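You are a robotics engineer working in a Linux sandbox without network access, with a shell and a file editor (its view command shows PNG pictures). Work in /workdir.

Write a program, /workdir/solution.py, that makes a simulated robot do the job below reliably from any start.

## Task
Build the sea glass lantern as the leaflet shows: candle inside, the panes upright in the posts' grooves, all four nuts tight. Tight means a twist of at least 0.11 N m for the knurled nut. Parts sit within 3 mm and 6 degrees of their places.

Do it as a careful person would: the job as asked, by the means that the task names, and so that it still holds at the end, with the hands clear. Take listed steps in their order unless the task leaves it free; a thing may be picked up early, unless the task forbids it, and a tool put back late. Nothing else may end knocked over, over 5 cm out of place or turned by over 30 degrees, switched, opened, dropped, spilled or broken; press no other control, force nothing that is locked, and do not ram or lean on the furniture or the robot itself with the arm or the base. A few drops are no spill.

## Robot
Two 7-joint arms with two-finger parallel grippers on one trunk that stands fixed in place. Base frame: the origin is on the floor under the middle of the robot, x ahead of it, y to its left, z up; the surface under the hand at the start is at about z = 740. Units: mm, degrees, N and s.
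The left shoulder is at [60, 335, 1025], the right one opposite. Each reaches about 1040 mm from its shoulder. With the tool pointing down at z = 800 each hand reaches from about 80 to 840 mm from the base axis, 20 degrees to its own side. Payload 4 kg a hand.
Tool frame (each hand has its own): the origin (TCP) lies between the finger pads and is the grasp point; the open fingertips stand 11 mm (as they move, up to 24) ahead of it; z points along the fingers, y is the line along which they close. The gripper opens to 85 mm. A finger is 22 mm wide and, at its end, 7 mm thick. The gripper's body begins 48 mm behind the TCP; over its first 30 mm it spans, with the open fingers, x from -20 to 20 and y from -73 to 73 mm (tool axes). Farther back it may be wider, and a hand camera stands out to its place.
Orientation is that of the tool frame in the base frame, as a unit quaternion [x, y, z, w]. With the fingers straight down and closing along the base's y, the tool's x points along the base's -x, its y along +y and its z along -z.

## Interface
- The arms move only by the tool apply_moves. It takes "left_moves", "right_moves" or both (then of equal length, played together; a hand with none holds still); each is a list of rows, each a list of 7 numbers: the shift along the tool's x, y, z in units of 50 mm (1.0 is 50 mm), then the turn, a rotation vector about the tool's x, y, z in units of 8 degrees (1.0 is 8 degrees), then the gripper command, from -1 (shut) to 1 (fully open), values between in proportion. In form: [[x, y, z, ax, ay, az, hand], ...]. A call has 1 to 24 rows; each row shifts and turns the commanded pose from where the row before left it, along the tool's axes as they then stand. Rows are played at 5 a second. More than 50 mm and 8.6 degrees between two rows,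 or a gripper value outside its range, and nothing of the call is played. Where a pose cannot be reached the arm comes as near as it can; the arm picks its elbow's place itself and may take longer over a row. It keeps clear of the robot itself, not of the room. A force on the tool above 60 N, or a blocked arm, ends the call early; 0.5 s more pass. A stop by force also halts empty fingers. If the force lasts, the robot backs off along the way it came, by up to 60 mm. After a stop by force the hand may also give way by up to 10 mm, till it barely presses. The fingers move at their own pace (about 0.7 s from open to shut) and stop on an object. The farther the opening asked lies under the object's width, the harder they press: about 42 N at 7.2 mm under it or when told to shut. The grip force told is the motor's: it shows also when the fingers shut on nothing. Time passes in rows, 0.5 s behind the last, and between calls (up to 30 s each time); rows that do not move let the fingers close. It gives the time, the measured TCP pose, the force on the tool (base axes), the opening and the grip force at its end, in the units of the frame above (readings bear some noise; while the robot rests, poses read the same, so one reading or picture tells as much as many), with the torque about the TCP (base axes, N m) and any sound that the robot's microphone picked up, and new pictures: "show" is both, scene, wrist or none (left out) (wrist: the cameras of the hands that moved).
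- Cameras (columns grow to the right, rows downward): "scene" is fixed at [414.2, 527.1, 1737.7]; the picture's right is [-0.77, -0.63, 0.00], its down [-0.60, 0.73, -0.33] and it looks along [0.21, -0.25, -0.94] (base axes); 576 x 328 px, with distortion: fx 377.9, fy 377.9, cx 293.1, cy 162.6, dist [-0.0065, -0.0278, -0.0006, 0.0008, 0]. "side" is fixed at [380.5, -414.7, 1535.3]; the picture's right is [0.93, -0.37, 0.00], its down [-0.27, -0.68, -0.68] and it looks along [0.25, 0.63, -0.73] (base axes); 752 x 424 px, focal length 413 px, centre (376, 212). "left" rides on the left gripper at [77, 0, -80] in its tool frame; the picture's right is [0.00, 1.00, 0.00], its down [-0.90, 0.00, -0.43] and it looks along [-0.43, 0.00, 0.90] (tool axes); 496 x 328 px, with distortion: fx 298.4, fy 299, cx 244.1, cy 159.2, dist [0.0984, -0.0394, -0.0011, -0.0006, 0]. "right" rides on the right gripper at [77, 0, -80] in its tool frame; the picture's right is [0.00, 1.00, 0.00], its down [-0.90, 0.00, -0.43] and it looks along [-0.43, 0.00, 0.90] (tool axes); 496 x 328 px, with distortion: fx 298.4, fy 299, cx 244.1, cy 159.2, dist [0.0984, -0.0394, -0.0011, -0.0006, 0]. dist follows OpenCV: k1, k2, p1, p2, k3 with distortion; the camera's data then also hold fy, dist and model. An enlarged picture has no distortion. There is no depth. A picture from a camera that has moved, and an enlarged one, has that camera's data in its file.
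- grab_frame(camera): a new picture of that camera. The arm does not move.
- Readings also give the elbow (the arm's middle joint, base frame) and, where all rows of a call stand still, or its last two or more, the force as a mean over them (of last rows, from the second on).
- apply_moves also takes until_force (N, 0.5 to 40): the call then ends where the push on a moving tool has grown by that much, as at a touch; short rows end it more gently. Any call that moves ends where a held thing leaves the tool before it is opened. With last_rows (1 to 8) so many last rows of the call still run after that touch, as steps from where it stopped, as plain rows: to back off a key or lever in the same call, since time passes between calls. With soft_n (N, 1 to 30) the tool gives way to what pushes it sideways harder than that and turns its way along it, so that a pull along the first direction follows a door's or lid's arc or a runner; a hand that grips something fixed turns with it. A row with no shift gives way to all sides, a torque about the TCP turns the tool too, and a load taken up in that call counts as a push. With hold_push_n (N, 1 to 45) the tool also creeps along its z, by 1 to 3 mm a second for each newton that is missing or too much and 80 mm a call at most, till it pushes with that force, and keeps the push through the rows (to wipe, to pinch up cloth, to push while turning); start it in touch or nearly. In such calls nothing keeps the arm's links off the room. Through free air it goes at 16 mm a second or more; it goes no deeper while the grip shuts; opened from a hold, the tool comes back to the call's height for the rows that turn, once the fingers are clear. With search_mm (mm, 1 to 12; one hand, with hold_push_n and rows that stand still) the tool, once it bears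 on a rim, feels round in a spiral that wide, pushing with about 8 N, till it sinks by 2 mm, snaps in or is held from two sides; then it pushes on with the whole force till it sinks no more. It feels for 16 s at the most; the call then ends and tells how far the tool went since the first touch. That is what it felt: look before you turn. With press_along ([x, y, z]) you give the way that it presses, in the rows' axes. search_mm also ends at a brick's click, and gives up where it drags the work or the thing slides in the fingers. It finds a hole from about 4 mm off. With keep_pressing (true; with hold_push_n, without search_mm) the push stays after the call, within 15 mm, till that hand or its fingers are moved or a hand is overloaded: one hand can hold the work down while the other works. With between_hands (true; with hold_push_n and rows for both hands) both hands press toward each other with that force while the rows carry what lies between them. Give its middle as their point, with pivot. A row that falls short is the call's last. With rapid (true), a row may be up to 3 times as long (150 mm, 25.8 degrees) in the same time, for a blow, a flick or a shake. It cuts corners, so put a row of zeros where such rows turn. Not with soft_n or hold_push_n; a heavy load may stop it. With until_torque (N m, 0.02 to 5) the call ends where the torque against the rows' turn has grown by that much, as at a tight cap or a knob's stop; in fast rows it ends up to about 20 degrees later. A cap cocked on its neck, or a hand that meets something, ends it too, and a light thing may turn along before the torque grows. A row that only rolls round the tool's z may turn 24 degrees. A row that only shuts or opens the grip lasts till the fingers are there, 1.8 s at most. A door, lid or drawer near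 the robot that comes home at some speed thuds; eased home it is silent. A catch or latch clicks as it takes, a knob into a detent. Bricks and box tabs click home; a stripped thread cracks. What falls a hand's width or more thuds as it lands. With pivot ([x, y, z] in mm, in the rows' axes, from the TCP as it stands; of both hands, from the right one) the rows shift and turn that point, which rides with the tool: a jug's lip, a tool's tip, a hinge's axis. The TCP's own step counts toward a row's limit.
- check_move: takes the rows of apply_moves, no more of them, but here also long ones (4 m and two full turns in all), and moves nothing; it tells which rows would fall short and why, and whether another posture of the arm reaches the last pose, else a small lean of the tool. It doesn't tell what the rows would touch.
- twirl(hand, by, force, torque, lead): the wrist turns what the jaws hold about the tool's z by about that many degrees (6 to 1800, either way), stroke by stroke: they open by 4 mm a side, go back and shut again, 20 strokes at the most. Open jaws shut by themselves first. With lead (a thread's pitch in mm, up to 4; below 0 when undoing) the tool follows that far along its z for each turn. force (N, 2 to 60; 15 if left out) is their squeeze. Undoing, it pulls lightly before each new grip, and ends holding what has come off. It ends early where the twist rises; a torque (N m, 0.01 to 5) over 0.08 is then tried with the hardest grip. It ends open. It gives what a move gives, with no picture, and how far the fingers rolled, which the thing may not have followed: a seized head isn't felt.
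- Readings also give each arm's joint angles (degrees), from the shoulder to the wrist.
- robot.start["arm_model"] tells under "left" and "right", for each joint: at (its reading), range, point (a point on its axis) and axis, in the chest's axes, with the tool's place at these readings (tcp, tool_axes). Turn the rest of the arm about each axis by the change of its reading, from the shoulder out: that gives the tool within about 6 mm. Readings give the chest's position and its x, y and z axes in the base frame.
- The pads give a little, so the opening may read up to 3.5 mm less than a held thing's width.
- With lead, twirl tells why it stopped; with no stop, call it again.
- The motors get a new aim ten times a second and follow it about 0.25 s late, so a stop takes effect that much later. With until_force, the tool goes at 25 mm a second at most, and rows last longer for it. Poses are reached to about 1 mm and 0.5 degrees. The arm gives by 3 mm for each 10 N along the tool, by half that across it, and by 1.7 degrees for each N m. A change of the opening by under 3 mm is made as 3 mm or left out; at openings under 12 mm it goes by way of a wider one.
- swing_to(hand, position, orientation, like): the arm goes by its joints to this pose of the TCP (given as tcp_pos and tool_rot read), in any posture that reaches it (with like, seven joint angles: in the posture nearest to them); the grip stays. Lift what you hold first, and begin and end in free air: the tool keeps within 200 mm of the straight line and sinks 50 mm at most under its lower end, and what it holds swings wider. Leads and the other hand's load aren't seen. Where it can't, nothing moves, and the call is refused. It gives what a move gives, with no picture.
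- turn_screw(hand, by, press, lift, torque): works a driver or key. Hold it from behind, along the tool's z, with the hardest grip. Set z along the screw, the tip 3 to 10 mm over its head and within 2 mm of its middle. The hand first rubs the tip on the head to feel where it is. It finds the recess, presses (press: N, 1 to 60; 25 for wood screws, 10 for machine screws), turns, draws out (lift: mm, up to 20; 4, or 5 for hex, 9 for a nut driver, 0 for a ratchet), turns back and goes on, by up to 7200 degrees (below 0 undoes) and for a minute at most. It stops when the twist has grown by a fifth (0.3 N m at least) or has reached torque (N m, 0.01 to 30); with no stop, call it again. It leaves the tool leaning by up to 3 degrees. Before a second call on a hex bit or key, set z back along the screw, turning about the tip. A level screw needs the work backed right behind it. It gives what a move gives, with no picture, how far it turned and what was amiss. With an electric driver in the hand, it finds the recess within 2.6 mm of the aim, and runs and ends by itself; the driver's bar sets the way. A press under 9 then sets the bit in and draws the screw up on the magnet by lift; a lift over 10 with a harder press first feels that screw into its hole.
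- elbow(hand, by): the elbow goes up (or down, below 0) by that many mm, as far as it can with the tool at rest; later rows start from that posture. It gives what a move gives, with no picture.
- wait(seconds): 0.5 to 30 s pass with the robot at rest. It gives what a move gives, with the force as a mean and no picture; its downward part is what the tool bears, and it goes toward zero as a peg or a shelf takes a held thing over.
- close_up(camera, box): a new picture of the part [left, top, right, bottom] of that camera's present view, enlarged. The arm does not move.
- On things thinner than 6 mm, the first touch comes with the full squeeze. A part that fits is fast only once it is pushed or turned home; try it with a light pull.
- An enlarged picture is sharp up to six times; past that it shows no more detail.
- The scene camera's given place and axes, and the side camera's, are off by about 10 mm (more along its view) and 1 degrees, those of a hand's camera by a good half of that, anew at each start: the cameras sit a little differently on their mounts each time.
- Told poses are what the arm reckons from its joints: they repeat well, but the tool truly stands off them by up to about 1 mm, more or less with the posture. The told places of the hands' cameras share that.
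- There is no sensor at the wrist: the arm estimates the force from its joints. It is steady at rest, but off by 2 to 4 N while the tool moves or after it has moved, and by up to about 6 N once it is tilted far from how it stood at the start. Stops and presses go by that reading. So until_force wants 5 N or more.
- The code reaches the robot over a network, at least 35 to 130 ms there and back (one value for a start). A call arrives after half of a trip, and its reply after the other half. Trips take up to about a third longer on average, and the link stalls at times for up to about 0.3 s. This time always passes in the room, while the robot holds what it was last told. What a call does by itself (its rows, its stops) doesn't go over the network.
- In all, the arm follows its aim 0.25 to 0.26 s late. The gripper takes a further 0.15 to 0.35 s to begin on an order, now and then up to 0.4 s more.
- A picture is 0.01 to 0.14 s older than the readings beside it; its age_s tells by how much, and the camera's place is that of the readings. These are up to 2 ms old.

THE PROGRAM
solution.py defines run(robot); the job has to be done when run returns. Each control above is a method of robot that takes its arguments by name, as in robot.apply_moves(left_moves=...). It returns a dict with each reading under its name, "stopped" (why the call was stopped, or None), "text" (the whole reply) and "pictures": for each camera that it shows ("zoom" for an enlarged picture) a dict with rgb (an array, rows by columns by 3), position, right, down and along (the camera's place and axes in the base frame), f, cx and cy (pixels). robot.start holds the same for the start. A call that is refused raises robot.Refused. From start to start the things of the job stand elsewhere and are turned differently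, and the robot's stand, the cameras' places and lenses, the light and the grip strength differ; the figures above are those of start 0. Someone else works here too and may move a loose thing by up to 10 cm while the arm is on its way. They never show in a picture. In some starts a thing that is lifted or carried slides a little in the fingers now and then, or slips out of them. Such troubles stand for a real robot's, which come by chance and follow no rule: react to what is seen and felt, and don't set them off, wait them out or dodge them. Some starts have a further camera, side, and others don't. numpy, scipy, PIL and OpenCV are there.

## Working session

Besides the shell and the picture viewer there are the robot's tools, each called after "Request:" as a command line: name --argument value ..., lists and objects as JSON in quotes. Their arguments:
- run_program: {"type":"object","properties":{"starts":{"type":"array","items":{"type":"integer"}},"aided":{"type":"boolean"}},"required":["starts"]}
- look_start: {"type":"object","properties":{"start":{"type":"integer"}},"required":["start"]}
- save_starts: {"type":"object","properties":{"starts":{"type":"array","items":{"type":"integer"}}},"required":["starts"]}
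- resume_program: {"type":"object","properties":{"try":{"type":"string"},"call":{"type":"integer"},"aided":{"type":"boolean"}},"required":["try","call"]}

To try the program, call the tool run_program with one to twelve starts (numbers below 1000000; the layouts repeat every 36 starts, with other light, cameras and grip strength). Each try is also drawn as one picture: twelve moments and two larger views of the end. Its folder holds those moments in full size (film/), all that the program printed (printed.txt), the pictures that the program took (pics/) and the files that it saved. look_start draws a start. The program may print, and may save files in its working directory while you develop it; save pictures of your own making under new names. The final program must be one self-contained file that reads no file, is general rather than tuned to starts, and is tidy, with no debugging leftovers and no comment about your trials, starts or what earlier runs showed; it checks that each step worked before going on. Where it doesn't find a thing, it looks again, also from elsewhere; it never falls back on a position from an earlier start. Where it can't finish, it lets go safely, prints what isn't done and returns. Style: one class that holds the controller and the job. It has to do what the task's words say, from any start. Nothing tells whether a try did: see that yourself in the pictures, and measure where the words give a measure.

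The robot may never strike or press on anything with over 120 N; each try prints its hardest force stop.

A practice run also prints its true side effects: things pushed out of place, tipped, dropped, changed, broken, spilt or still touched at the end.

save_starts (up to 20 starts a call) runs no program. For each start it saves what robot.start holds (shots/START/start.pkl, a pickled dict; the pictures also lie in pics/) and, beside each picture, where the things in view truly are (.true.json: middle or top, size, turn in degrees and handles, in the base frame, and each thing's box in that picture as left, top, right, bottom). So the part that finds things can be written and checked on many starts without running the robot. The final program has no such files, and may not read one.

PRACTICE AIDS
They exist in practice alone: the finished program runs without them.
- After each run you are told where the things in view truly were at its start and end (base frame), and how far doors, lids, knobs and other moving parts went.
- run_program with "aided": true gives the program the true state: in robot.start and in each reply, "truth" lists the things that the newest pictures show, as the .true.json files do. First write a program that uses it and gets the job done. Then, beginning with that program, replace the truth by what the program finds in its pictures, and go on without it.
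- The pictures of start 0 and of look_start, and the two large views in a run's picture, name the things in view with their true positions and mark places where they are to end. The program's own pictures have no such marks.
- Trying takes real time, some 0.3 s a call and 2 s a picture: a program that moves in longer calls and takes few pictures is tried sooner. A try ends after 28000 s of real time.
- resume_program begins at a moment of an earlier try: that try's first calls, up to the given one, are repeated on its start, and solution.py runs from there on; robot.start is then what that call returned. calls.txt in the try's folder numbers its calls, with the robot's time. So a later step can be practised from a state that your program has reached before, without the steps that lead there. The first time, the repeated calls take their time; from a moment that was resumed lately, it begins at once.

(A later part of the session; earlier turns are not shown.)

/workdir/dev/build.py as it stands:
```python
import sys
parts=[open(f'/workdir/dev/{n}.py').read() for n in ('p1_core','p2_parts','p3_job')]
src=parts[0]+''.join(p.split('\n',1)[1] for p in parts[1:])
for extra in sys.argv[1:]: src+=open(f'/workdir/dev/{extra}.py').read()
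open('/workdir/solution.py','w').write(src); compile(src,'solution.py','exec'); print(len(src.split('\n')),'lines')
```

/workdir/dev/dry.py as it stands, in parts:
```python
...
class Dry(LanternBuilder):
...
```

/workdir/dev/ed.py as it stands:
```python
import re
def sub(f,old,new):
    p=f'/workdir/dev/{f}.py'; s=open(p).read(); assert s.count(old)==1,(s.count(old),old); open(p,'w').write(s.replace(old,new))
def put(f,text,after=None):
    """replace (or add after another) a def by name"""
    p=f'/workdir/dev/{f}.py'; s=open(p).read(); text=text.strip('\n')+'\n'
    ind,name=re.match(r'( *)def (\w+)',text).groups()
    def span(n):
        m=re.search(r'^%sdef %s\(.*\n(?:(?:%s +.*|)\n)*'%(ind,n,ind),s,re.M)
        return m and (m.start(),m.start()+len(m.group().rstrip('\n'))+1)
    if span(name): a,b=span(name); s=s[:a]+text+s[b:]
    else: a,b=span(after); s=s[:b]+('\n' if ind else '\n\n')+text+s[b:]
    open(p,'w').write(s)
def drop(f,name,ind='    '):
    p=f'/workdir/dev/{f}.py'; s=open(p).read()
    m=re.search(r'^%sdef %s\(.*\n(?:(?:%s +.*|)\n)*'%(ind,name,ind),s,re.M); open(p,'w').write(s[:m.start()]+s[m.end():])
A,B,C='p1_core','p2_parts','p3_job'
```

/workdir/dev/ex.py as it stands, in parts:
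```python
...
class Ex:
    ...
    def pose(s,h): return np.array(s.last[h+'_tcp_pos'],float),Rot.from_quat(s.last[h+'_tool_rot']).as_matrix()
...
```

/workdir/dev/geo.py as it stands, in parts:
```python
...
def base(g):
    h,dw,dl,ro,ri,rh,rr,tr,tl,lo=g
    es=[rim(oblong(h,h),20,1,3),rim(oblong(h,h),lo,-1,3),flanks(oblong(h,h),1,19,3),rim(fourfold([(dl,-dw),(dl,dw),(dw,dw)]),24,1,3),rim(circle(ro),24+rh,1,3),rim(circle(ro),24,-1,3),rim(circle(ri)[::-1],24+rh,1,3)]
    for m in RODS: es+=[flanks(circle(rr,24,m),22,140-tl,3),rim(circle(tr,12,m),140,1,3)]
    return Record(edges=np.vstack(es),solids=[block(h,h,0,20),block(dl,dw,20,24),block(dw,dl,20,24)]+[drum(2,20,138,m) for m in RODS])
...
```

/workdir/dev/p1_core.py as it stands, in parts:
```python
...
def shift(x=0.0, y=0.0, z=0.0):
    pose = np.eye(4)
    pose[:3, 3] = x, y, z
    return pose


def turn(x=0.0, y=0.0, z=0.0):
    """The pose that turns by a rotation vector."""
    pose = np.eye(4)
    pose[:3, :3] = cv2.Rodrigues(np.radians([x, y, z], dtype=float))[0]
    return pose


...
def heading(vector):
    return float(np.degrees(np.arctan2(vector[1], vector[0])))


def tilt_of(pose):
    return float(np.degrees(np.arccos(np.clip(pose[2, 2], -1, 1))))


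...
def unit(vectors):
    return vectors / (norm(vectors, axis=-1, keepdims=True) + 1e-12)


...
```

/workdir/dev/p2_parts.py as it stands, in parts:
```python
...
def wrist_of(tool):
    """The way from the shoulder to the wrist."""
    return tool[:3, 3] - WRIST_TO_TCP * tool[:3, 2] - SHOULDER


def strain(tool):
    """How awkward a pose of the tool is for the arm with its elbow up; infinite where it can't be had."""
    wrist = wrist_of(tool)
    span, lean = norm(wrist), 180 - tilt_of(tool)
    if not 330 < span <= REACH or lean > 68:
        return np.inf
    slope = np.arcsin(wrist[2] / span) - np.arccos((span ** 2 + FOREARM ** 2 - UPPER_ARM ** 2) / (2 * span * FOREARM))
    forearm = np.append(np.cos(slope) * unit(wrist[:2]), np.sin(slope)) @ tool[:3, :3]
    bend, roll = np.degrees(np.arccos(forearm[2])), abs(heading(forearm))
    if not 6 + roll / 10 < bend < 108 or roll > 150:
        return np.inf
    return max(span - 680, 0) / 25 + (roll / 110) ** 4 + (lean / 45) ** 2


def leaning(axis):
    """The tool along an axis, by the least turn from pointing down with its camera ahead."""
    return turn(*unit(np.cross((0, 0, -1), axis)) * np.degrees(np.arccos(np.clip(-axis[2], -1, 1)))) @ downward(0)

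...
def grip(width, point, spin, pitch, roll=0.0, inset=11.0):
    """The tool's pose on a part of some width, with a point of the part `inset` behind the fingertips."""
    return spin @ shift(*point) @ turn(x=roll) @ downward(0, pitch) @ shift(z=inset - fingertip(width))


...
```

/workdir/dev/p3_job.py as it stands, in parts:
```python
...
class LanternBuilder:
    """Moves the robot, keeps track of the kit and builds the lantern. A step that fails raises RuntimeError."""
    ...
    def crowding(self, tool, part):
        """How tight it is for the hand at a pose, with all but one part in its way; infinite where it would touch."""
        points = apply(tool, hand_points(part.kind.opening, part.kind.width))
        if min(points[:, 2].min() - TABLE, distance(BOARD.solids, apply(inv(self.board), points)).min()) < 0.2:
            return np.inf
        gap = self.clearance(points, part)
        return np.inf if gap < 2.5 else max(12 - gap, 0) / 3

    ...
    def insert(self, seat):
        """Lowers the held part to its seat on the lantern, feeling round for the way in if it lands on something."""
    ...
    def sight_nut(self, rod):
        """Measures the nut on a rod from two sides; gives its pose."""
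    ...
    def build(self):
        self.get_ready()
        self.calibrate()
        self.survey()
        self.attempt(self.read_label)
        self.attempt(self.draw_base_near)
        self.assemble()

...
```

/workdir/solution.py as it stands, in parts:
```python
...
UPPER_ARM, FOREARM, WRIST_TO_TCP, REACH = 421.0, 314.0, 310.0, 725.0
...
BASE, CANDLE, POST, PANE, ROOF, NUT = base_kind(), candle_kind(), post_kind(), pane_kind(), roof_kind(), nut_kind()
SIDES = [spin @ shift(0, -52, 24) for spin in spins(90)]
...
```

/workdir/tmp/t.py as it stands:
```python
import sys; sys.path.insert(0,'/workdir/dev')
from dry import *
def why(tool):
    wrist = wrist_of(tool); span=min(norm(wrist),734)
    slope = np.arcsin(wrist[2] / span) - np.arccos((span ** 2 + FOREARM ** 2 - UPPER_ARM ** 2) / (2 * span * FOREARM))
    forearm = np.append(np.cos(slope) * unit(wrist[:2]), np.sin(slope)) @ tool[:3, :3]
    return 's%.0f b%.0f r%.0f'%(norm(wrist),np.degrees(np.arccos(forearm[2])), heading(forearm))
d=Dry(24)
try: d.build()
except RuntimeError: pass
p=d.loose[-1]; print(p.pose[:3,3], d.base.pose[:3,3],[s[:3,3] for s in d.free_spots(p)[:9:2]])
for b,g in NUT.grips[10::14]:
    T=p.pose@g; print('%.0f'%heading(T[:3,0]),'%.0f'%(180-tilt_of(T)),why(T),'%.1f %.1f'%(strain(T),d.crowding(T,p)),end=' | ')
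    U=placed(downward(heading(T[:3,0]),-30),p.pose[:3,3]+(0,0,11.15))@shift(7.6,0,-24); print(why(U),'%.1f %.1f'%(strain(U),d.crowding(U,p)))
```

```bash
cd /workdir; sed -i 's/\[10::14\]/[11::17]/; s/,-30),p.pose/,-40),p.pose/; s/shift(7.6,0,-24)/shift(6.3,0,-24.4)/' tmp/t.py; python3 tmp/t.py; python3 - <<'E'
import sys; sys.path.insert(0,'/workdir/dev')
from dry import *
d=Dry(5)
try: d.build()
except RuntimeError: pass
p=max([p for p in d.loose if p.kind is PANE],key=lambda p:p.pose[0,3])
for pitch in (27,30,32):
    g=grip(5,(0,0,81),np.eye(4),pitch); P=p.pose@turn(x=-4)
    print(pitch,strain(P@g),strain(P@shift(z=36)@g),d.crowding(P@g,p),'|',[(strain(d.base.pose@s@a@g),d.crowding(d.base.pose@s@a@g,p)) for s in SIDES[1::2] for a in PANE.alike])
E
```

```text
[440. 100. 752.] [608. 236. 752.] [array([440., 100., 740.]), array([400.,  60., 740.]), array([400.,  20., 740.]), array([440., -20., 740.]), array([520., -20., 752.])]
-0 50 s274 b58 r-166 inf 0.0 | s644 b93 r18 0.8 1.3
-30 50 s204 b84 r-178 inf 0.0 | s667 b100 r1 0.8 0.0
-60 50 s262 b61 r164 inf 0.0 | s649 b95 r-16 0.8 0.0
-90 50 s385 b51 r-170 inf 0.7 | s593 b80 r-28 0.8 0.0
-120 50 s510 b66 r-153 inf inf | s504 b61 r-33 0.8 0.0
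-150 50 s611 b87 r-153 inf inf | s394 b43 r-25 0.8 0.0
180 50 s677 b106 r-162 inf 0.9 | s285 b41 r2 inf 0.0
150 50 s701 b115 r-179 inf 0.0 | s227 b53 r1 inf 0.0
120 50 s682 b107 r164 inf 1.0 | s274 b42 r-4 inf 0.0
90 50 s621 b90 r154 inf 0.7 | s380 b42 r22 0.8 0.0
60 50 s523 b69 r153 inf 0.0 | s492 b59 r33 0.8 inf
30 50 s400 b52 r167 inf 0.0 | s584 b78 r29 0.8 inf
27 inf inf 0.0 | [(inf, np.float64(0.05834788620751811)), (0.36091725115657036, np.float64(0.05834788620759094)), (0.3600955978209043, np.float64(0.05834788620759094)), (inf, np.float64(0.05834788620751811))]
30 2.739690819561808 inf 0.0 | [(inf, np.float64(0.6279857623432736)), (0.44811574865195086, np.float64(0.6279857623433328)), (0.4448771915394465, np.float64(0.6279857623433038)), (inf, np.float64(0.6279857623432749))]
32 2.772126380934983 2.827452450270583 0.0 | [(inf, np.float64(1.05745951923656)), (inf, np.float64(1.05745951923659)), (inf, np.float64(1.0574595192365912)), (inf, np.float64(1.0574595192365308))]
```

```bash
cd /workdir; python3 - <<'E'
import sys; sys.path.insert(0,'dev')
from ed import *
put(B,'''
def strain(tool):
    """How awkward a pose of the tool is for the arm, with its elbow up or somewhat aside; infinite if out of reach."""
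    wrist = wrist_of(tool)
    span, lean, least = norm(wrist), 180 - tilt_of(tool), np.inf
    if not 330 < span <= REACH or lean > 68:
        return least
    along = wrist / span
    aside, down = unit(np.array([[-along[1], along[0], 0], along[2] * along - (0, 0, 1)]))
    crook = np.arccos((span ** 2 + FOREARM ** 2 - UPPER_ARM ** 2) / (2 * span * FOREARM))
    for swivel in (0, 0.6, -0.6):
        forearm = (np.cos(crook) * along + np.sin(crook) * (np.cos(swivel) * down + np.sin(swivel) * aside)) @ tool[:3, :3]
        bend, roll = np.degrees(np.arccos(forearm[2])), abs(heading(forearm))
        if 6 + roll / 10 < bend < 108 and roll < 150:
            least = min(least, 5 * abs(swivel) + (roll / 110) ** 4)
    return least + max(span - 680, 0) / 25 + (lean / 45) ** 2
''')
E
export OMP_NUM_THREADS=1; (python3 dev/dry.py 6 22 > tmp/d1 &  python3 dev/dry.py 24 5 35 > tmp/d2; wait); cat tmp/d1 tmp/d2 | sed 's/nu-- /-/g' | cut -c1-4,40-
cat > dev/x_notight.py <<'E'

def _nt(self, rod):
    nut = self.sight_nut(rod); print('nut at %.1f' % (nut[2, 3] - self.base.pose[2, 3]), end='; ')
LanternBuilder.tighten = _nt
_lan = LanternBuilder.lantern
def _lan2(self):
    for p in self.built:
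        if p.kind is NUT: p.seat[2, 3] = 133
    return _lan(self)
LanternBuilder.lantern = _lan2
E
python3 dev/build.py hooks x_notight; (sleep 200; top -bn1 | head -25 > tmp/top.txt) > /dev/null 2>&1 &
```

```text
6 d01/15 pa3/20 pa1/10 pa0/10 pa1/10 ro2/16 nu2/0 -----------nu4/180 ------nu11/120 nu11/65 nu2/0 nu2/0 402s 9s
22 d1/15 pa3/10 pa0/10 pa1/10 pa0/10 ro2/17 ------nu10/120 nu11/65 nu3/0 nu2/0 ------nu14/120 nu10/50 415s 7s
24 d1/15 pa2/10 pa1/10 pa0/10 pa1/10 ro2/17 nu2/0 nu2/0 nu2/0 ------nu14/120 ------nu2/90 nu11/65 397s 8s
5 d0/15 pa11/32L4 pa3/10 pa0/10 pa2/10 ro4/16 nu3/0 nu2/0 nu2/0 nu2/0 351s 6s
35 do2/5 pa5/20L4 pa2/10 pa0/10 pa1/10 ro5/20 nu5/30 nu2/0 nu2/0 nu10/50 372s 5s
1254 lines
```

```bash
cd /workdir && ls dev && wc -l dev/p*.py && cat dev/p1_core.py
```

```text
__pycache__
ba.py
build.py
det.py
dry.py
ed.py
ex.py
fing.py
fing2.py
fv.py
geo.py
geo2.py
hooks.py
kin.py
lg.sh
mkres.py
mont.py
p1_core.py
p2_parts.py
p3_job.py
vt.py
x_notight.py
x_probe.py
x_resume.py
x_strict.py
x_torque.py
x_touch.py
  311 dev/p1_core.py
  206 dev/p2_parts.py
  657 dev/p3_job.py
 1174 total
"""Builds the sea glass lantern with the left hand, guided by that hand's camera.

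Lengths are in mm and angles in degrees. A pose is a 4 x 4 matrix; a part's origin is the middle of its foot.
"""
from functools import cache
from itertools import product
from types import SimpleNamespace as Record

import cv2
import numpy as np
from numpy.linalg import inv, norm
from scipy.spatial.transform import Rotation


# ---------------------------------------------------------------- poses

def shift(x=0.0, y=0.0, z=0.0):
    pose = np.eye(4)
    pose[:3, 3] = x, y, z
    return pose


def turn(x=0.0, y=0.0, z=0.0):
    """The pose that turns by a rotation vector."""
    pose = np.eye(4)
    pose[:3, :3] = cv2.Rodrigues(np.radians([x, y, z], dtype=float))[0]
    return pose


def turn_of(pose):
    return Rotation.from_matrix(pose[:3, :3]).as_rotvec(degrees=True)


def placed(pose, point):
    """The same orientation at another point."""
    pose = pose.copy()
    pose[:3, 3] = point
    return pose


def apply(pose, points):
    return np.asarray(points, float) @ pose[:3, :3].T + pose[:3, 3]


def heading(vector):
    return float(np.degrees(np.arctan2(vector[1], vector[0])))


def tilt_of(pose):
    return float(np.degrees(np.arccos(np.clip(pose[2, 2], -1, 1))))


def wrap(angle, period=360.0):
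    return (angle + period / 2) % period - period / 2


def apart(a, b):
    """The level distance between two poses."""
    return float(norm(a[:2, 3] - b[:2, 3]))


def unit(vectors):
    return vectors / (norm(vectors, axis=-1, keepdims=True) + 1e-12)


def downward(yaw, pitch=0.0):
    """The tool pointing down, its camera on the side `yaw`, the fingers leaning that way by `pitch`."""
    return turn(z=yaw) @ turn(x=180) @ turn(y=pitch)


# ---------------------------------------------------------------- shapes

def edge(start, end, face_a, face_b, step, sharp=True):
    """Samples of an edge: point, direction, the normals of its two faces, and whether it shows off the outline."""
    start, end = np.asarray(start, float), np.asarray(end, float)
    count = max(1, round(norm(end - start) / step))
    points = start + (np.arange(count)[:, None] + 0.5) / count * (end - start)
    return np.c_[points, np.tile(np.r_[unit(end - start), face_a, face_b, sharp], (count, 1))]


def rim(corners, z, up, step):
    """The edges round the upper (up = 1) or lower (-1) face of a prism; a hole's corners run clockwise."""
    return np.vstack([edge((*a, z), (*b, z), (0, 0, up), unit(np.array([b[1] - a[1], a[0] - b[0], 0])), step)
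                      for a, b in zip(corners, np.roll(corners, -1, 0))])


def flanks(corners, low, high, step, sharp=False):
    """The upright edges of a prism."""
    sides = np.roll(corners, -1, 0) - corners
    normals = unit(np.c_[sides[:, 1], -sides[:, 0], np.zeros(len(sides))])
    return np.vstack([edge((*corner, low), (*corner, high), normals[i - 1], normals[i], step, sharp)
                      for i, corner in enumerate(corners)])


def circle(radius, count=48, middle=(0, 0), phase=0.0):
    angles = np.radians(phase) + np.arange(count) * 2 * np.pi / count
    return radius * np.c_[np.cos(angles), np.sin(angles)] + middle


def oblong(half_x, half_y):
    return np.array([(half_x, half_y), (-half_x, half_y), (-half_x, -half_y), (half_x, -half_y)], float)


def fourfold(corners):
    return np.vstack([np.array(corners, float) @ turn(z=angle)[:2, :2].T for angle in (0, 90, 180, 270)])


def moved_edges(pose, edges):
    directions = (edges[:, 3:12].reshape(-1, 3) @ pose[:3, :3].T).reshape(-1, 9)
    return np.c_[apply(pose, edges[:, :3]), directions, edges[:, 12]]


def block(half_x, half_y, low, high, middle=(0, 0), rounding=0.0):
    return (*middle, (low + high) / 2, half_x, half_y, (high - low) / 2, rounding)


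def drum(radius, low, high, middle=(0, 0)):
    return block(radius, radius, low, high, middle, radius)


def distance(solids, points):
    """How far points lie outside the nearest of some blocks and drums; below 0 inside."""
    nearest = np.full(points.shape[:-1], np.inf)
    for solid in np.asarray(solids, float):
        out = np.abs(points - solid[:3]) - solid[3:6]
        x, y, z = out[..., 0] + solid[6], out[..., 1] + solid[6], out[..., 2]
        flat = np.hypot(np.maximum(x, 0), np.maximum(y, 0)) + np.minimum(np.maximum(x, y), 0) - solid[6]
        nearest = np.minimum(nearest, np.hypot(np.maximum(flat, 0), np.maximum(z, 0))
                             + np.minimum(np.maximum(flat, z), 0))
    return nearest


def screened(solids, points, ways):
    """Whether the rays from points pass through any of some blocks and drums."""
    hit, ways = np.zeros(len(points), bool), ways + 1e-9
    flat = (ways[:, :2] ** 2).sum(1)
    for solid in np.asarray(solids, float):
        inward, half = solid[:3] - points, (solid[3:6] - 0.25) * np.sign(ways)
        enter, leave = ((inward - half) / ways).max(1), ((inward + half) / ways).min(1)
        if solid[6]:
            nearest = (inward[:, :2] * ways[:, :2]).sum(1) / flat
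            chord = np.sqrt(np.maximum(nearest ** 2 + ((solid[6] - 0.25) ** 2 - (inward[:, :2] ** 2).sum(1)) / flat, 0))
            enter, leave = np.maximum(enter, nearest - chord), np.minimum(leave, nearest + chord)
        hit |= leave > np.maximum(enter, 0)
    return hit


def corners_of(solid):
    return np.array(solid[:3]) + np.array(list(product((-1, 1), repeat=3))) * solid[3:6]


# ---------------------------------------------------------------- pictures

def make_view(picture, camera, hiding=()):
    """A picture with its camera's pose. `hiding` holds the corners of convex things that cover parts of it."""
    lab = cv2.cvtColor(np.asarray(picture["rgb"], np.float32) / 255, cv2.COLOR_RGB2Lab)
    view = Record(lab=cv2.GaussianBlur(lab, (0, 0), 0.8), camera=camera, f=picture["f"], grains={},
                  centre=np.array([picture["cx"], picture["cy"]]) - 0.5, clear=np.zeros(lab.shape[:2], np.uint8))
    view.clear[3:-3, 3:-3] = 1
    for corners in hiding:
        pixels, depth = project(view, corners)
        if depth.min() > 5:
            cv2.fillConvexPoly(view.clear, cv2.convexHull(np.round(pixels).astype(np.int32)), 0)
    return view


def project(view, points):
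    local = (np.asarray(points, float) - view.camera[:3, 3]) @ view.camera[:3, :3]
    return view.f * local[..., :2] / np.maximum(local[..., 2:], 1) + view.centre, local[..., 2]


def ray(view, pixels):
    flat = (np.asarray(pixels, float) - view.centre) / view.f
    return np.concatenate([flat, np.ones_like(flat[..., :1])], -1) @ view.camera[:3, :3].T


def on_plane(view, pixels, point, normal=(0, 0, 1)):
    """Where the rays through pixels meet a plane."""
    rays, eye = ray(view, pixels), view.camera[:3, 3]
    return eye + rays * (np.dot(point - eye, normal) / np.dot(rays, normal))[..., None]


def sample(image, pixels, border=cv2.BORDER_REPLICATE):
    grid = np.asarray(pixels, np.float32)
    values = cv2.remap(image, grid.reshape(len(grid), -1, 2), None, cv2.INTER_LINEAR, borderMode=border)
    return values.reshape(grid.shape[:-1] + image.shape[2:])


def in_sight(view, pixels):
    return sample(view.clear, pixels, cv2.BORDER_CONSTANT) > 0


def seen_edges(view, shape, pose):
    """The edge samples that face the camera: their points, pixels, normals in the picture, and pixels per mm."""
    edges = shape.edges
    toward = unit(apply(inv(pose), view.camera[:3, 3]) - edges[:, :3])
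    front_a, front_b = (edges[:, 6:9] * toward).sum(1) > 0, (edges[:, 9:12] * toward).sum(1) > 0
    keep = np.where(edges[:, 12] > 0, front_a | front_b, front_a != front_b)
    keep &= norm(np.cross(edges[:, 3:6], toward), axis=1) > 0.05 + 0.55 * (np.arange(len(edges)) * 0.618 % 1)
    edges = edges[keep][~screened(shape.solids, edges[keep, :3], toward[keep])]
    points = apply(pose, edges[:, :3])
    pixels, depth = project(view, points)
    along = unit(project(view, points + 0.1 * edges[:, 3:6] @ pose[:3, :3].T)[0] - pixels)
    return points, pixels, np.c_[-along[:, 1], along[:, 0]], view.f / np.maximum(depth, 1)


def grain(view, shrink):
    """The direction of the edges in a picture, as a doubled angle, and near 0 where there is none."""
    if shrink not in view.grains:
        lab = cv2.resize(view.lab, None, fx=1 / shrink, fy=1 / shrink, interpolation=cv2.INTER_AREA)
        dx, dy = cv2.Scharr(lab, -1, 1, 0, scale=1 / 32), cv2.Scharr(lab, -1, 0, 1, scale=1 / 32)
        xx, yy, xy = (dx * dx).sum(2), (dy * dy).sum(2), (dx * dy).sum(2)
        weight = cv2.resize(view.clear, lab.shape[1::-1]) / (xx + yy + 2.0 + 4 * np.median(xx + yy))
        view.grains[shrink] = np.dstack([(xx - yy) * weight, 2 * xy * weight]).astype(np.float32)
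    return view.grains[shrink]


def doubled(normals):
    return np.c_[normals[:, 0] ** 2 - normals[:, 1] ** 2, 2 * normals[:, 0] * normals[:, 1]]


def peaks(scores, count, spacing):
    """The highest points of a map, as (score, pixel)."""
    scores, found = scores.copy(), []
    for _ in range(count):
        _, best, _, pixel = cv2.minMaxLoc(scores)
        found.append((best, np.array(pixel, float)))
        cv2.circle(scores, pixel, max(2, int(spacing)), -1e6, -1)
    return found


def match(view, shape, poses, reach=np.inf, count=1, cell=0.8, normal=(0, 0, 1)):
    """Slides a shape over a picture from each of some poses, within a plane; gives (score, pose), best first."""
    found = []
    for pose in poses:
        points, pixels, normals, scale = seen_edges(view, shape, pose)
        if len(points) < 8 or np.ptp(pixels, axis=0).max() > 1500:
            continue
        shrink = max(1, round(cell * scale.mean()))
        field, middle = grain(view, shrink), np.median(points, axis=0)
        home = project(view, middle)[0]
        cells = np.round((pixels - home) / shrink).astype(int)
        half = np.abs(cells).max(0)
        stencil = np.zeros((2 * half[1] + 1, 2 * half[0] + 1, 2), np.float32)
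        np.add.at(stencil, (cells[:, 1] + half[1], cells[:, 0] + half[0]), doubled(normals) / len(cells))
        scores = sum(cv2.filter2D(field[..., i], -1, stencil[..., i], borderType=cv2.BORDER_CONSTANT) for i in (0, 1))
        rows, columns = np.indices(scores.shape) * shrink
        scores[np.hypot(columns - home[0], rows - home[1]) > reach * scale.mean() + shrink] = -1
        for score, pixel in peaks(scores, count, 10 * scale.mean() / shrink):
            there = on_plane(view, (pixel + 0.5) * shrink - 0.5, middle, normal)
            found.append((score, shift(*(there - middle)) @ pose))
    return sorted(found, key=lambda hit: -hit[0])


def edge_offsets(view, shape, pose, reach):
    """Looks across each seen edge for the nearest clear step in colour.

    Gives the points, the way each is measured along, how far off its step lies, and how clear that is (0 to 1).
    """
    points, pixels, normals, scale = seen_edges(view, shape, pose)
    keep = in_sight(view, pixels) if len(points) else np.zeros(0, bool)
    if not keep.any():
        return np.zeros((0, 8))
    points, pixels, normals, scale = points[keep], pixels[keep], normals[keep], scale[keep]
    span = np.maximum(reach * scale, 1.6)[:, None]
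    steps = np.arange(-int(span.max()) - 3, int(span.max()) + 4)
    lines = pixels[:, None] + steps[:, None] * normals[:, None]
    along = np.c_[normals[:, 1], -normals[:, 0]][:, None] * np.clip(0.2 * scale, 0.5, 2)[:, None, None]
    profile = sum(sample(view.lab, lines + k * along) for k in (-1, 0, 1)) / 3
    slope = norm(profile[:, 2:] - profile[:, :-2], axis=2) / 2
    before, here, after, steps = slope[:, :-2], slope[:, 1:-1], slope[:, 2:], steps[2:-2]
    merit = np.sqrt(here) * np.maximum(1 - (steps / (span + 0.5)) ** 2, 0) * ((here >= before) & (here > after))
    best = np.arange(len(points)), merit.argmax(1)
    bend = np.minimum(before[best] - 2 * here[best] + after[best], -1e-6)
    offset = steps[best[1]] + np.clip((before[best] - after[best]) / (2 * bend), -0.5, 0.5)
    clarity = here[best] ** 4 / (here[best] ** 4 + 1.0) * (merit[best] > 0)
    ways = np.c_[normals, -(normals * (pixels - view.centre)).sum(1) / view.f] @ view.camera[:3, :3].T
    return np.c_[points, ways, offset / scale, clarity]


def fit(views, shape, pose, freedom, reaches=(2.0, 1.2, 0.7, 0.5, 0.35), axes=None):
    """Draws a shape's edges onto those in pictures; gives (the share of them that is found, the pose).

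    `freedom` is how far the pose may well be off along and about x, y and z of `axes` (else the base frame's).
    """
    axes = shift(*pose[:3, 3]) if axes is None else axes
    stiffness, total = 1 / (np.asarray(freedom, float) + 1e-4) ** 2, np.zeros(6)
    for reach in reaches:
        found = np.vstack([edge_offsets(view, shape, pose, reach) for view in views])
        points, ways = apply(inv(axes), found[:, :3]), found[:, 3:6] @ axes[:3, :3]
        slopes, change = np.c_[ways, np.radians(np.cross(points, ways))], np.zeros(6)
        for spread in reach * np.array([1.0, 0.6, 0.4, 0.3]):
            weight = found[:, 7] / (1 + ((found[:, 6] - slopes @ change) / spread) ** 2) ** 2 / 0.3 ** 2
            change = np.linalg.solve(slopes.T * weight @ slopes + np.diag(stiffness),
                                     slopes.T @ (weight * found[:, 6]) - stiffness * total)
        total += change
        pose = axes @ shift(*change[:3]) @ turn(*change[3:]) @ inv(axes) @ pose
    return support(views, shape, pose), pose


def support(views, shape, pose, cell=0.3):
    """How well pictures show a shape's edges where a pose puts them, from 0 (by chance) to 1."""
    agreement = [np.zeros(0)]
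    for view in views:
        _, pixels, normals, scale = seen_edges(view, shape, pose)
        if len(pixels):
            shrink = max(1, round(cell * scale.mean()))
            found = sample(grain(view, shrink), (pixels + 0.5) / shrink - 0.5)
            agreement.append((found * doubled(normals)).sum(1)[in_sight(view, pixels)])
    agreement = np.concatenate(agreement)
    return float(agreement.sum() / max(len(agreement), 40))
```

```bash
cd /workdir && cat dev/p2_parts.py
```

```text
from p1_core import *


# ---------------------------------------------------------------- the arm and the hand

SHOULDER = np.array([60.0, 335.0, 1025.0])
UPPER_ARM, FOREARM, WRIST_TO_TCP, REACH = 421.0, 314.0, 310.0, 730.0
EASY_REACH = 608.0
WIDE_OPEN = 85.0
FRAME = np.array([496, 328])


def wrist_of(tool):
    """The way from the shoulder to the wrist."""
    return tool[:3, 3] - WRIST_TO_TCP * tool[:3, 2] - SHOULDER


def strain(tool):
    """How awkward a pose of the tool is for the arm, with its elbow up or somewhat aside; infinite if out of reach."""
    wrist = wrist_of(tool)
    span, lean, least = norm(wrist), 180 - tilt_of(tool), np.inf
    if not 330 < span <= REACH or lean > 68:
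        return least
    along = wrist / span
    aside, down = unit(np.array([[-along[1], along[0], 0], along[2] * along - (0, 0, 1)]))
    crook = np.arccos((span ** 2 + FOREARM ** 2 - UPPER_ARM ** 2) / (2 * span * FOREARM))
    for swivel in (0, 0.6, -0.6):
        forearm = (np.cos(crook) * along + np.sin(crook) * (np.cos(swivel) * down + np.sin(swivel) * aside)) @ tool[:3, :3]
        bend, roll = np.degrees(np.arccos(forearm[2])), abs(heading(forearm))
        if 6 + roll / 10 < bend < 108 and roll < 150:
            least = min(least, 5 * abs(swivel) + (roll / 110) ** 4)
    return least + max(span - 680, 0) / 25 + (lean / 45) ** 2


def leaning(axis):
    """The tool along an axis, by the least turn from pointing down with its camera ahead."""
    return turn(*unit(np.cross((0, 0, -1), axis)) * np.degrees(np.arccos(np.clip(-axis[2], -1, 1)))) @ downward(0)


def blend(start, end, share):
    """A pose of the tool between two others; it rolls by the way that keeps the wrist within its range."""
    yaws = []
    for tool in (start, end):
        outward = heading(wrist_of(tool))
        yaws.append(outward + wrap(-heading((inv(leaning(tool[:3, 2])) @ tool)[:3, 0]) - outward))
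    mean = start + share * (end - start)
    return placed(leaning(unit(mean[:3, 2])) @ turn(z=-yaws[0] - share * (yaws[1] - yaws[0])), mean[:3, 3])


def within_reach(tool):
    """A pose of the tool, drawn toward the shoulder at its own height if the arm is too short for it."""
    wrist = wrist_of(tool)
    excess = norm(wrist[:2]) - np.sqrt((REACH - 0.1) ** 2 - wrist[2] ** 2)
    return shift(*-max(excess, 0) * unit(wrist[:2])) @ tool


def fingertip(opening):
    """How far the fingertips stand ahead of the TCP."""
    return float(np.sqrt(57.5 ** 2 - (opening / 2 - 5.5) ** 2) - 33)


def finger_blocks(opening):
    """The room that the pads and the links behind them take, in the tool frame."""
    tip, half = fingertip(opening), opening / 2
    layers = [(11, half, half + 7, 38, 0), (9, half, half + 13, 38, 12), (14, half, half + 20, 45, 30),
              (19, half, half + 31, 62, 40), (20, min(half, 25), max(half + 31, 62), tip + 78, 62)]
    return [block(x, (outer - inner) / 2, tip - back, tip - front, (0, side * (inner + outer) / 2))
            for x, inner, outer, back, front in layers for side in (1, -1)]


def skin(solids, spacing):
    """Points all over some blocks."""
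    points = []
    for solid in np.asarray(solids, float):
        lines = [np.linspace(-1, 1, int(2 * half / spacing) + 2) for half in solid[3:6]]
        grid = np.stack(np.meshgrid(*lines), -1).reshape(-1, 3)
        points.append(solid[:3] + grid[np.abs(grid).max(1) == 1] * solid[3:6])
    return np.vstack(points)


@cache
def hand_points(opening, width):
    """Points all over the open fingers, the pads shut to a width, the camera and the wrist, in the tool frame."""
    body = [np.c_[circle(radius, 24), np.full(24, z)]
            for radius, levels in ((39, range(-75, -135, -10)), (48, range(-135, -360, -15))) for z in levels]
    fittings = [block(20, 16, -118, -76, (83, 0)), block(9, 18, -140, -80, (-47, 0))]
    return np.vstack([skin(finger_blocks(opening) + finger_blocks(width)[:2] + fittings, 6)] + body)


# ---------------------------------------------------------------- the kit

TABLE, BOARD_TOP, CRUISE = 740.0, 752.0, 950.0
RODS, ROD_TOP = oblong(52, 52), 140.0
THREAD_PITCH, TWIST = 0.8, 0.2


def make_shape(edges, solids, **facts):
    return Record(**facts, edges=np.vstack(edges), solids=solids)


def spins(step, end=360):
    return [turn(z=angle) for angle in np.arange(0, end, step)]


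def grip(width, point, spin, pitch, roll=0.0, inset=11.0):
    """The tool's pose on a part of some width, with a point of the part `inset` behind the fingertips."""
    return spin @ shift(*point) @ turn(x=roll) @ downward(0, pitch) @ shift(z=inset - fingertip(width))


def open_fingers():
    """The two pads, fully open, in the tool frame."""
    arc = circle(4.9, 24)
    outline = np.vstack([(11, -26.7), arc[:7] + (6.1, 5.85), arc[6:13] + (-6.03, 5.85), (-10.93, -26.7)])
    edges = []
    for side in (1, -1):
        pad = np.vstack([rim(outline, side * 0.12, -side, 0.5), rim(outline, side * 1.7, side, 0.5),
                         rim(outline, side * 6.75, side, 0.5), flanks(outline, side * 0.12, side * 6.75, 0.5)])
        heel = edge((11, -26.7, side * 1.7), (11, -26.7, side * 6.75), (1, 0, 0), (0, -1, 0), 0.25)
        edges.append(moved_edges(shift(y=-WIDE_OPEN / 2 * side) @ turn(x=90 + 0.05 * side),
                                 np.vstack([pad[pad[:, 1] > -26.6], heel])))
    return make_shape(edges, [])


def board_shape():
    return make_shape([rim(oblong(170, 370), 0, 1, 8), rim(oblong(165, 365), 0, 1, 8)],
                      [block(170, 370, TABLE - BOARD_TOP - 20, 0)])


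def rods_shape(low):
    """The base's four rods from a height up."""
    rod = np.vstack([rim(circle(1.55, 24), ROD_TOP, 1, 1), flanks(circle(2.4, 24), low, ROD_TOP - 3, (ROD_TOP - low) / 40)])
    return make_shape([moved_edges(shift(*place), rod) for place in RODS], [drum(2.3, 0, ROD_TOP, place) for place in RODS])


def base_kind():
    plate, deck, rods = oblong(74.7, 74.7), fourfold([(70.8, -40), (70.8, 40), (40, 40)]), rods_shape(22)
    return make_shape(
        [rim(plate, 19.5, 1, 4), rim(plate, 0.5, -1, 4), rim(deck, 24, 1, 8), rim(circle(23.2), 26, 1, 4),
         rim(circle(20.3)[::-1], 26, 1, 4), rods.edges], [block(74.7, 74.7, 0, 19.5)] + rods.solids,
        name="base", count=1, rests=spins(3, 90), width=46, opening=56, leans=[0], entry=0,
        grips=[(0, grip(46, (0, 0, 24.3), spin, 0, inset=0)) for spin in spins(90)])


def candle_kind():
    outline = circle(19)
    return make_shape(
        [rim(outline, 41.3, 1, 3), rim(outline, 0.5, -1, 3), flanks(outline, 1, 41, 2)],
        [drum(18.9, 0, 41.3), drum(4, 0, 58)],
        name="candle", count=1, rests=[np.eye(4)], width=38, opening=52, leans=[0], entry=3, alike=spins(15),
        grips=[(abs(pitch - 15) / 30, grip(38, (0, 0, 33), spin, pitch)) for spin in spins(15) for pitch in (0, 15, 30, 45)])


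def post_kind():
    outline, end = (fourfold([(floor, groove), (side, groove), (side, side), (groove, side), (groove, floor)])
                    for side, groove, floor in ((11.12, 3.08, 7.18), (10.14, 4.45, 6.22)))
    return make_shape(
        [rim(end, 100, 1, 1), rim(oblong(3.84, 3.84)[::-1], 100, 1, 1), rim(outline, 97, 1, 2), rim(outline, 3, -1, 1),
         flanks(outline, 3, 97, 4, True)],
        [block(6.2, 6.2, 0, 99.5)] + [block(3.3, 3.3, 0, 99, middle) for middle in oblong(7.2, 7.2)],
        name="post", count=4, rests=spins(10, 90), width=22, opening=34, leans=[0], entry=120, alike=spins(90),
        grips=[(abs(pitch - 15) / 30, grip(22, (0, 0, 87), spin, pitch)) for spin in spins(90) for pitch in (5, 15, 25, 35, 45)])


def pane_kind():
    outline = oblong(44.5, 2.5)
    return make_shape(
        [rim(outline, 94, 1, 1), rim(outline, 2, -1, 1), flanks(outline, 2, 93, 2)], [block(44.5, 2.5, 0, 94)],
        name="pane", count=4, rests=spins(4, 180), width=5, opening=22, leans=[0, 2, -2, 3, -3, 4, -4], entry=96, alike=spins(180),
        grips=[(abs(pitch - 10) / 20 + ahead / 40, grip(5, (ahead, 0, 81), spin, pitch))
               for spin in spins(180) for pitch in (0, 10, 20, 27, 32, 40) for ahead in (0, 18)])


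def roof_kind():
    plate = oblong(70, 70)
    rope = [edge((-36, y, 49), (36, y, 49), (0, 0, 1), (0, np.sign(y), 0), 3) for y in (-5, 5)]
    holes = [rim(circle(3.25, 20, place)[::-1], 8, 1, 3) for place in RODS]
    return make_shape(
        [rim(plate, 8, 1, 3), rim(plate, 0, -1, 3), rim(circle(18)[::-1], 8, 1, 3)] + rope + holes,
        [block(70, 70, 0, 8), block(41, 4.5, 30, 48)],
        name="roof", count=1, rests=[shift(z=12) @ spin for spin in spins(3, 180)], width=12, opening=34, leans=[0],
        entry=20, alike=spins(180),
        grips=[(abs(pitch - 15) / 30 + abs(roll) / 6, grip(12, (0, 0, 50), spin, pitch, roll))
               for spin in spins(180) for pitch in (5, 15, 25, 35) for roll in (0, 4, -4, 8, -8, 14, -14)])


def nut_kind():
    """Its grips come from all sides; each keeps the pads' corners off the table, however the nut lies."""
    head, boss, hole = circle(11.55, 12, phase=15), circle(7, 24), circle(2.8, 24)[::-1]
    slants = [(0, 0, 5.5), (15, 3, 4), (30, 5.5, 3.7), (42, 5.5, 3), (50, 2.9, 1.5), (65, 3, 3), (90, 0, 5.5),
              (120, 0, 4.5), (180, 0, 3), (-165, 5.5, 1.6), (-150, 7, 1.1), (-130, 6.3, -0.2), (-120, 7.6, 0.6),
              (-90, 0, 5.5), (-60, 0, 4.5), (-40, -1.2, 1.2), (-30, 0, 1)]
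    return make_shape(
        [rim(head, 12, 1, 1), rim(head, 3, -1, 1), flanks(head, 3, 12, 1), rim(boss, 0, -1, 1), rim(boss, 3, 0, 1),
         rim(hole, 12, 1, 0.4), rim(hole, 0, -1, 0.4)], [drum(11.1, 3, 12), drum(6.9, 0, 12)],
        name="nut", count=4, rests=spins(10, 30), width=22, opening=36, leans=[0], entry=7, alike=spins(30),
        grips=[(min(abs(pitch), 60) / 30 + (5.5 - inset) / 2, grip(22, (0, 0, 7.5), spin, pitch, inset=inset) @ shift(x=aside))
               for spin, (pitch, aside, inset) in product(spins(30), slants)])


FINGERS, BOARD, ROD_TIPS = open_fingers(), board_shape(), rods_shape(ROD_TOP - 11)
BASE, CANDLE, POST, PANE, ROOF, NUT = base_kind(), candle_kind(), post_kind(), pane_kind(), roof_kind(), nut_kind()

SIDES = [spin @ shift(0, -52, 24) for spin in spins(90)]
LEAFLET = ([(CANDLE, [shift(z=24)], None)] + [(POST, [shift(*rod, 20) for rod in RODS], None)] * 4
           + [(PANE, SIDES[1::2], "green"), (PANE, SIDES[0::2], "blue")] * 2 + [(ROOF, [shift(z=120)], None)]
           + [(NUT, [shift(*rod, 133) for rod in RODS], None)] * 4)
```

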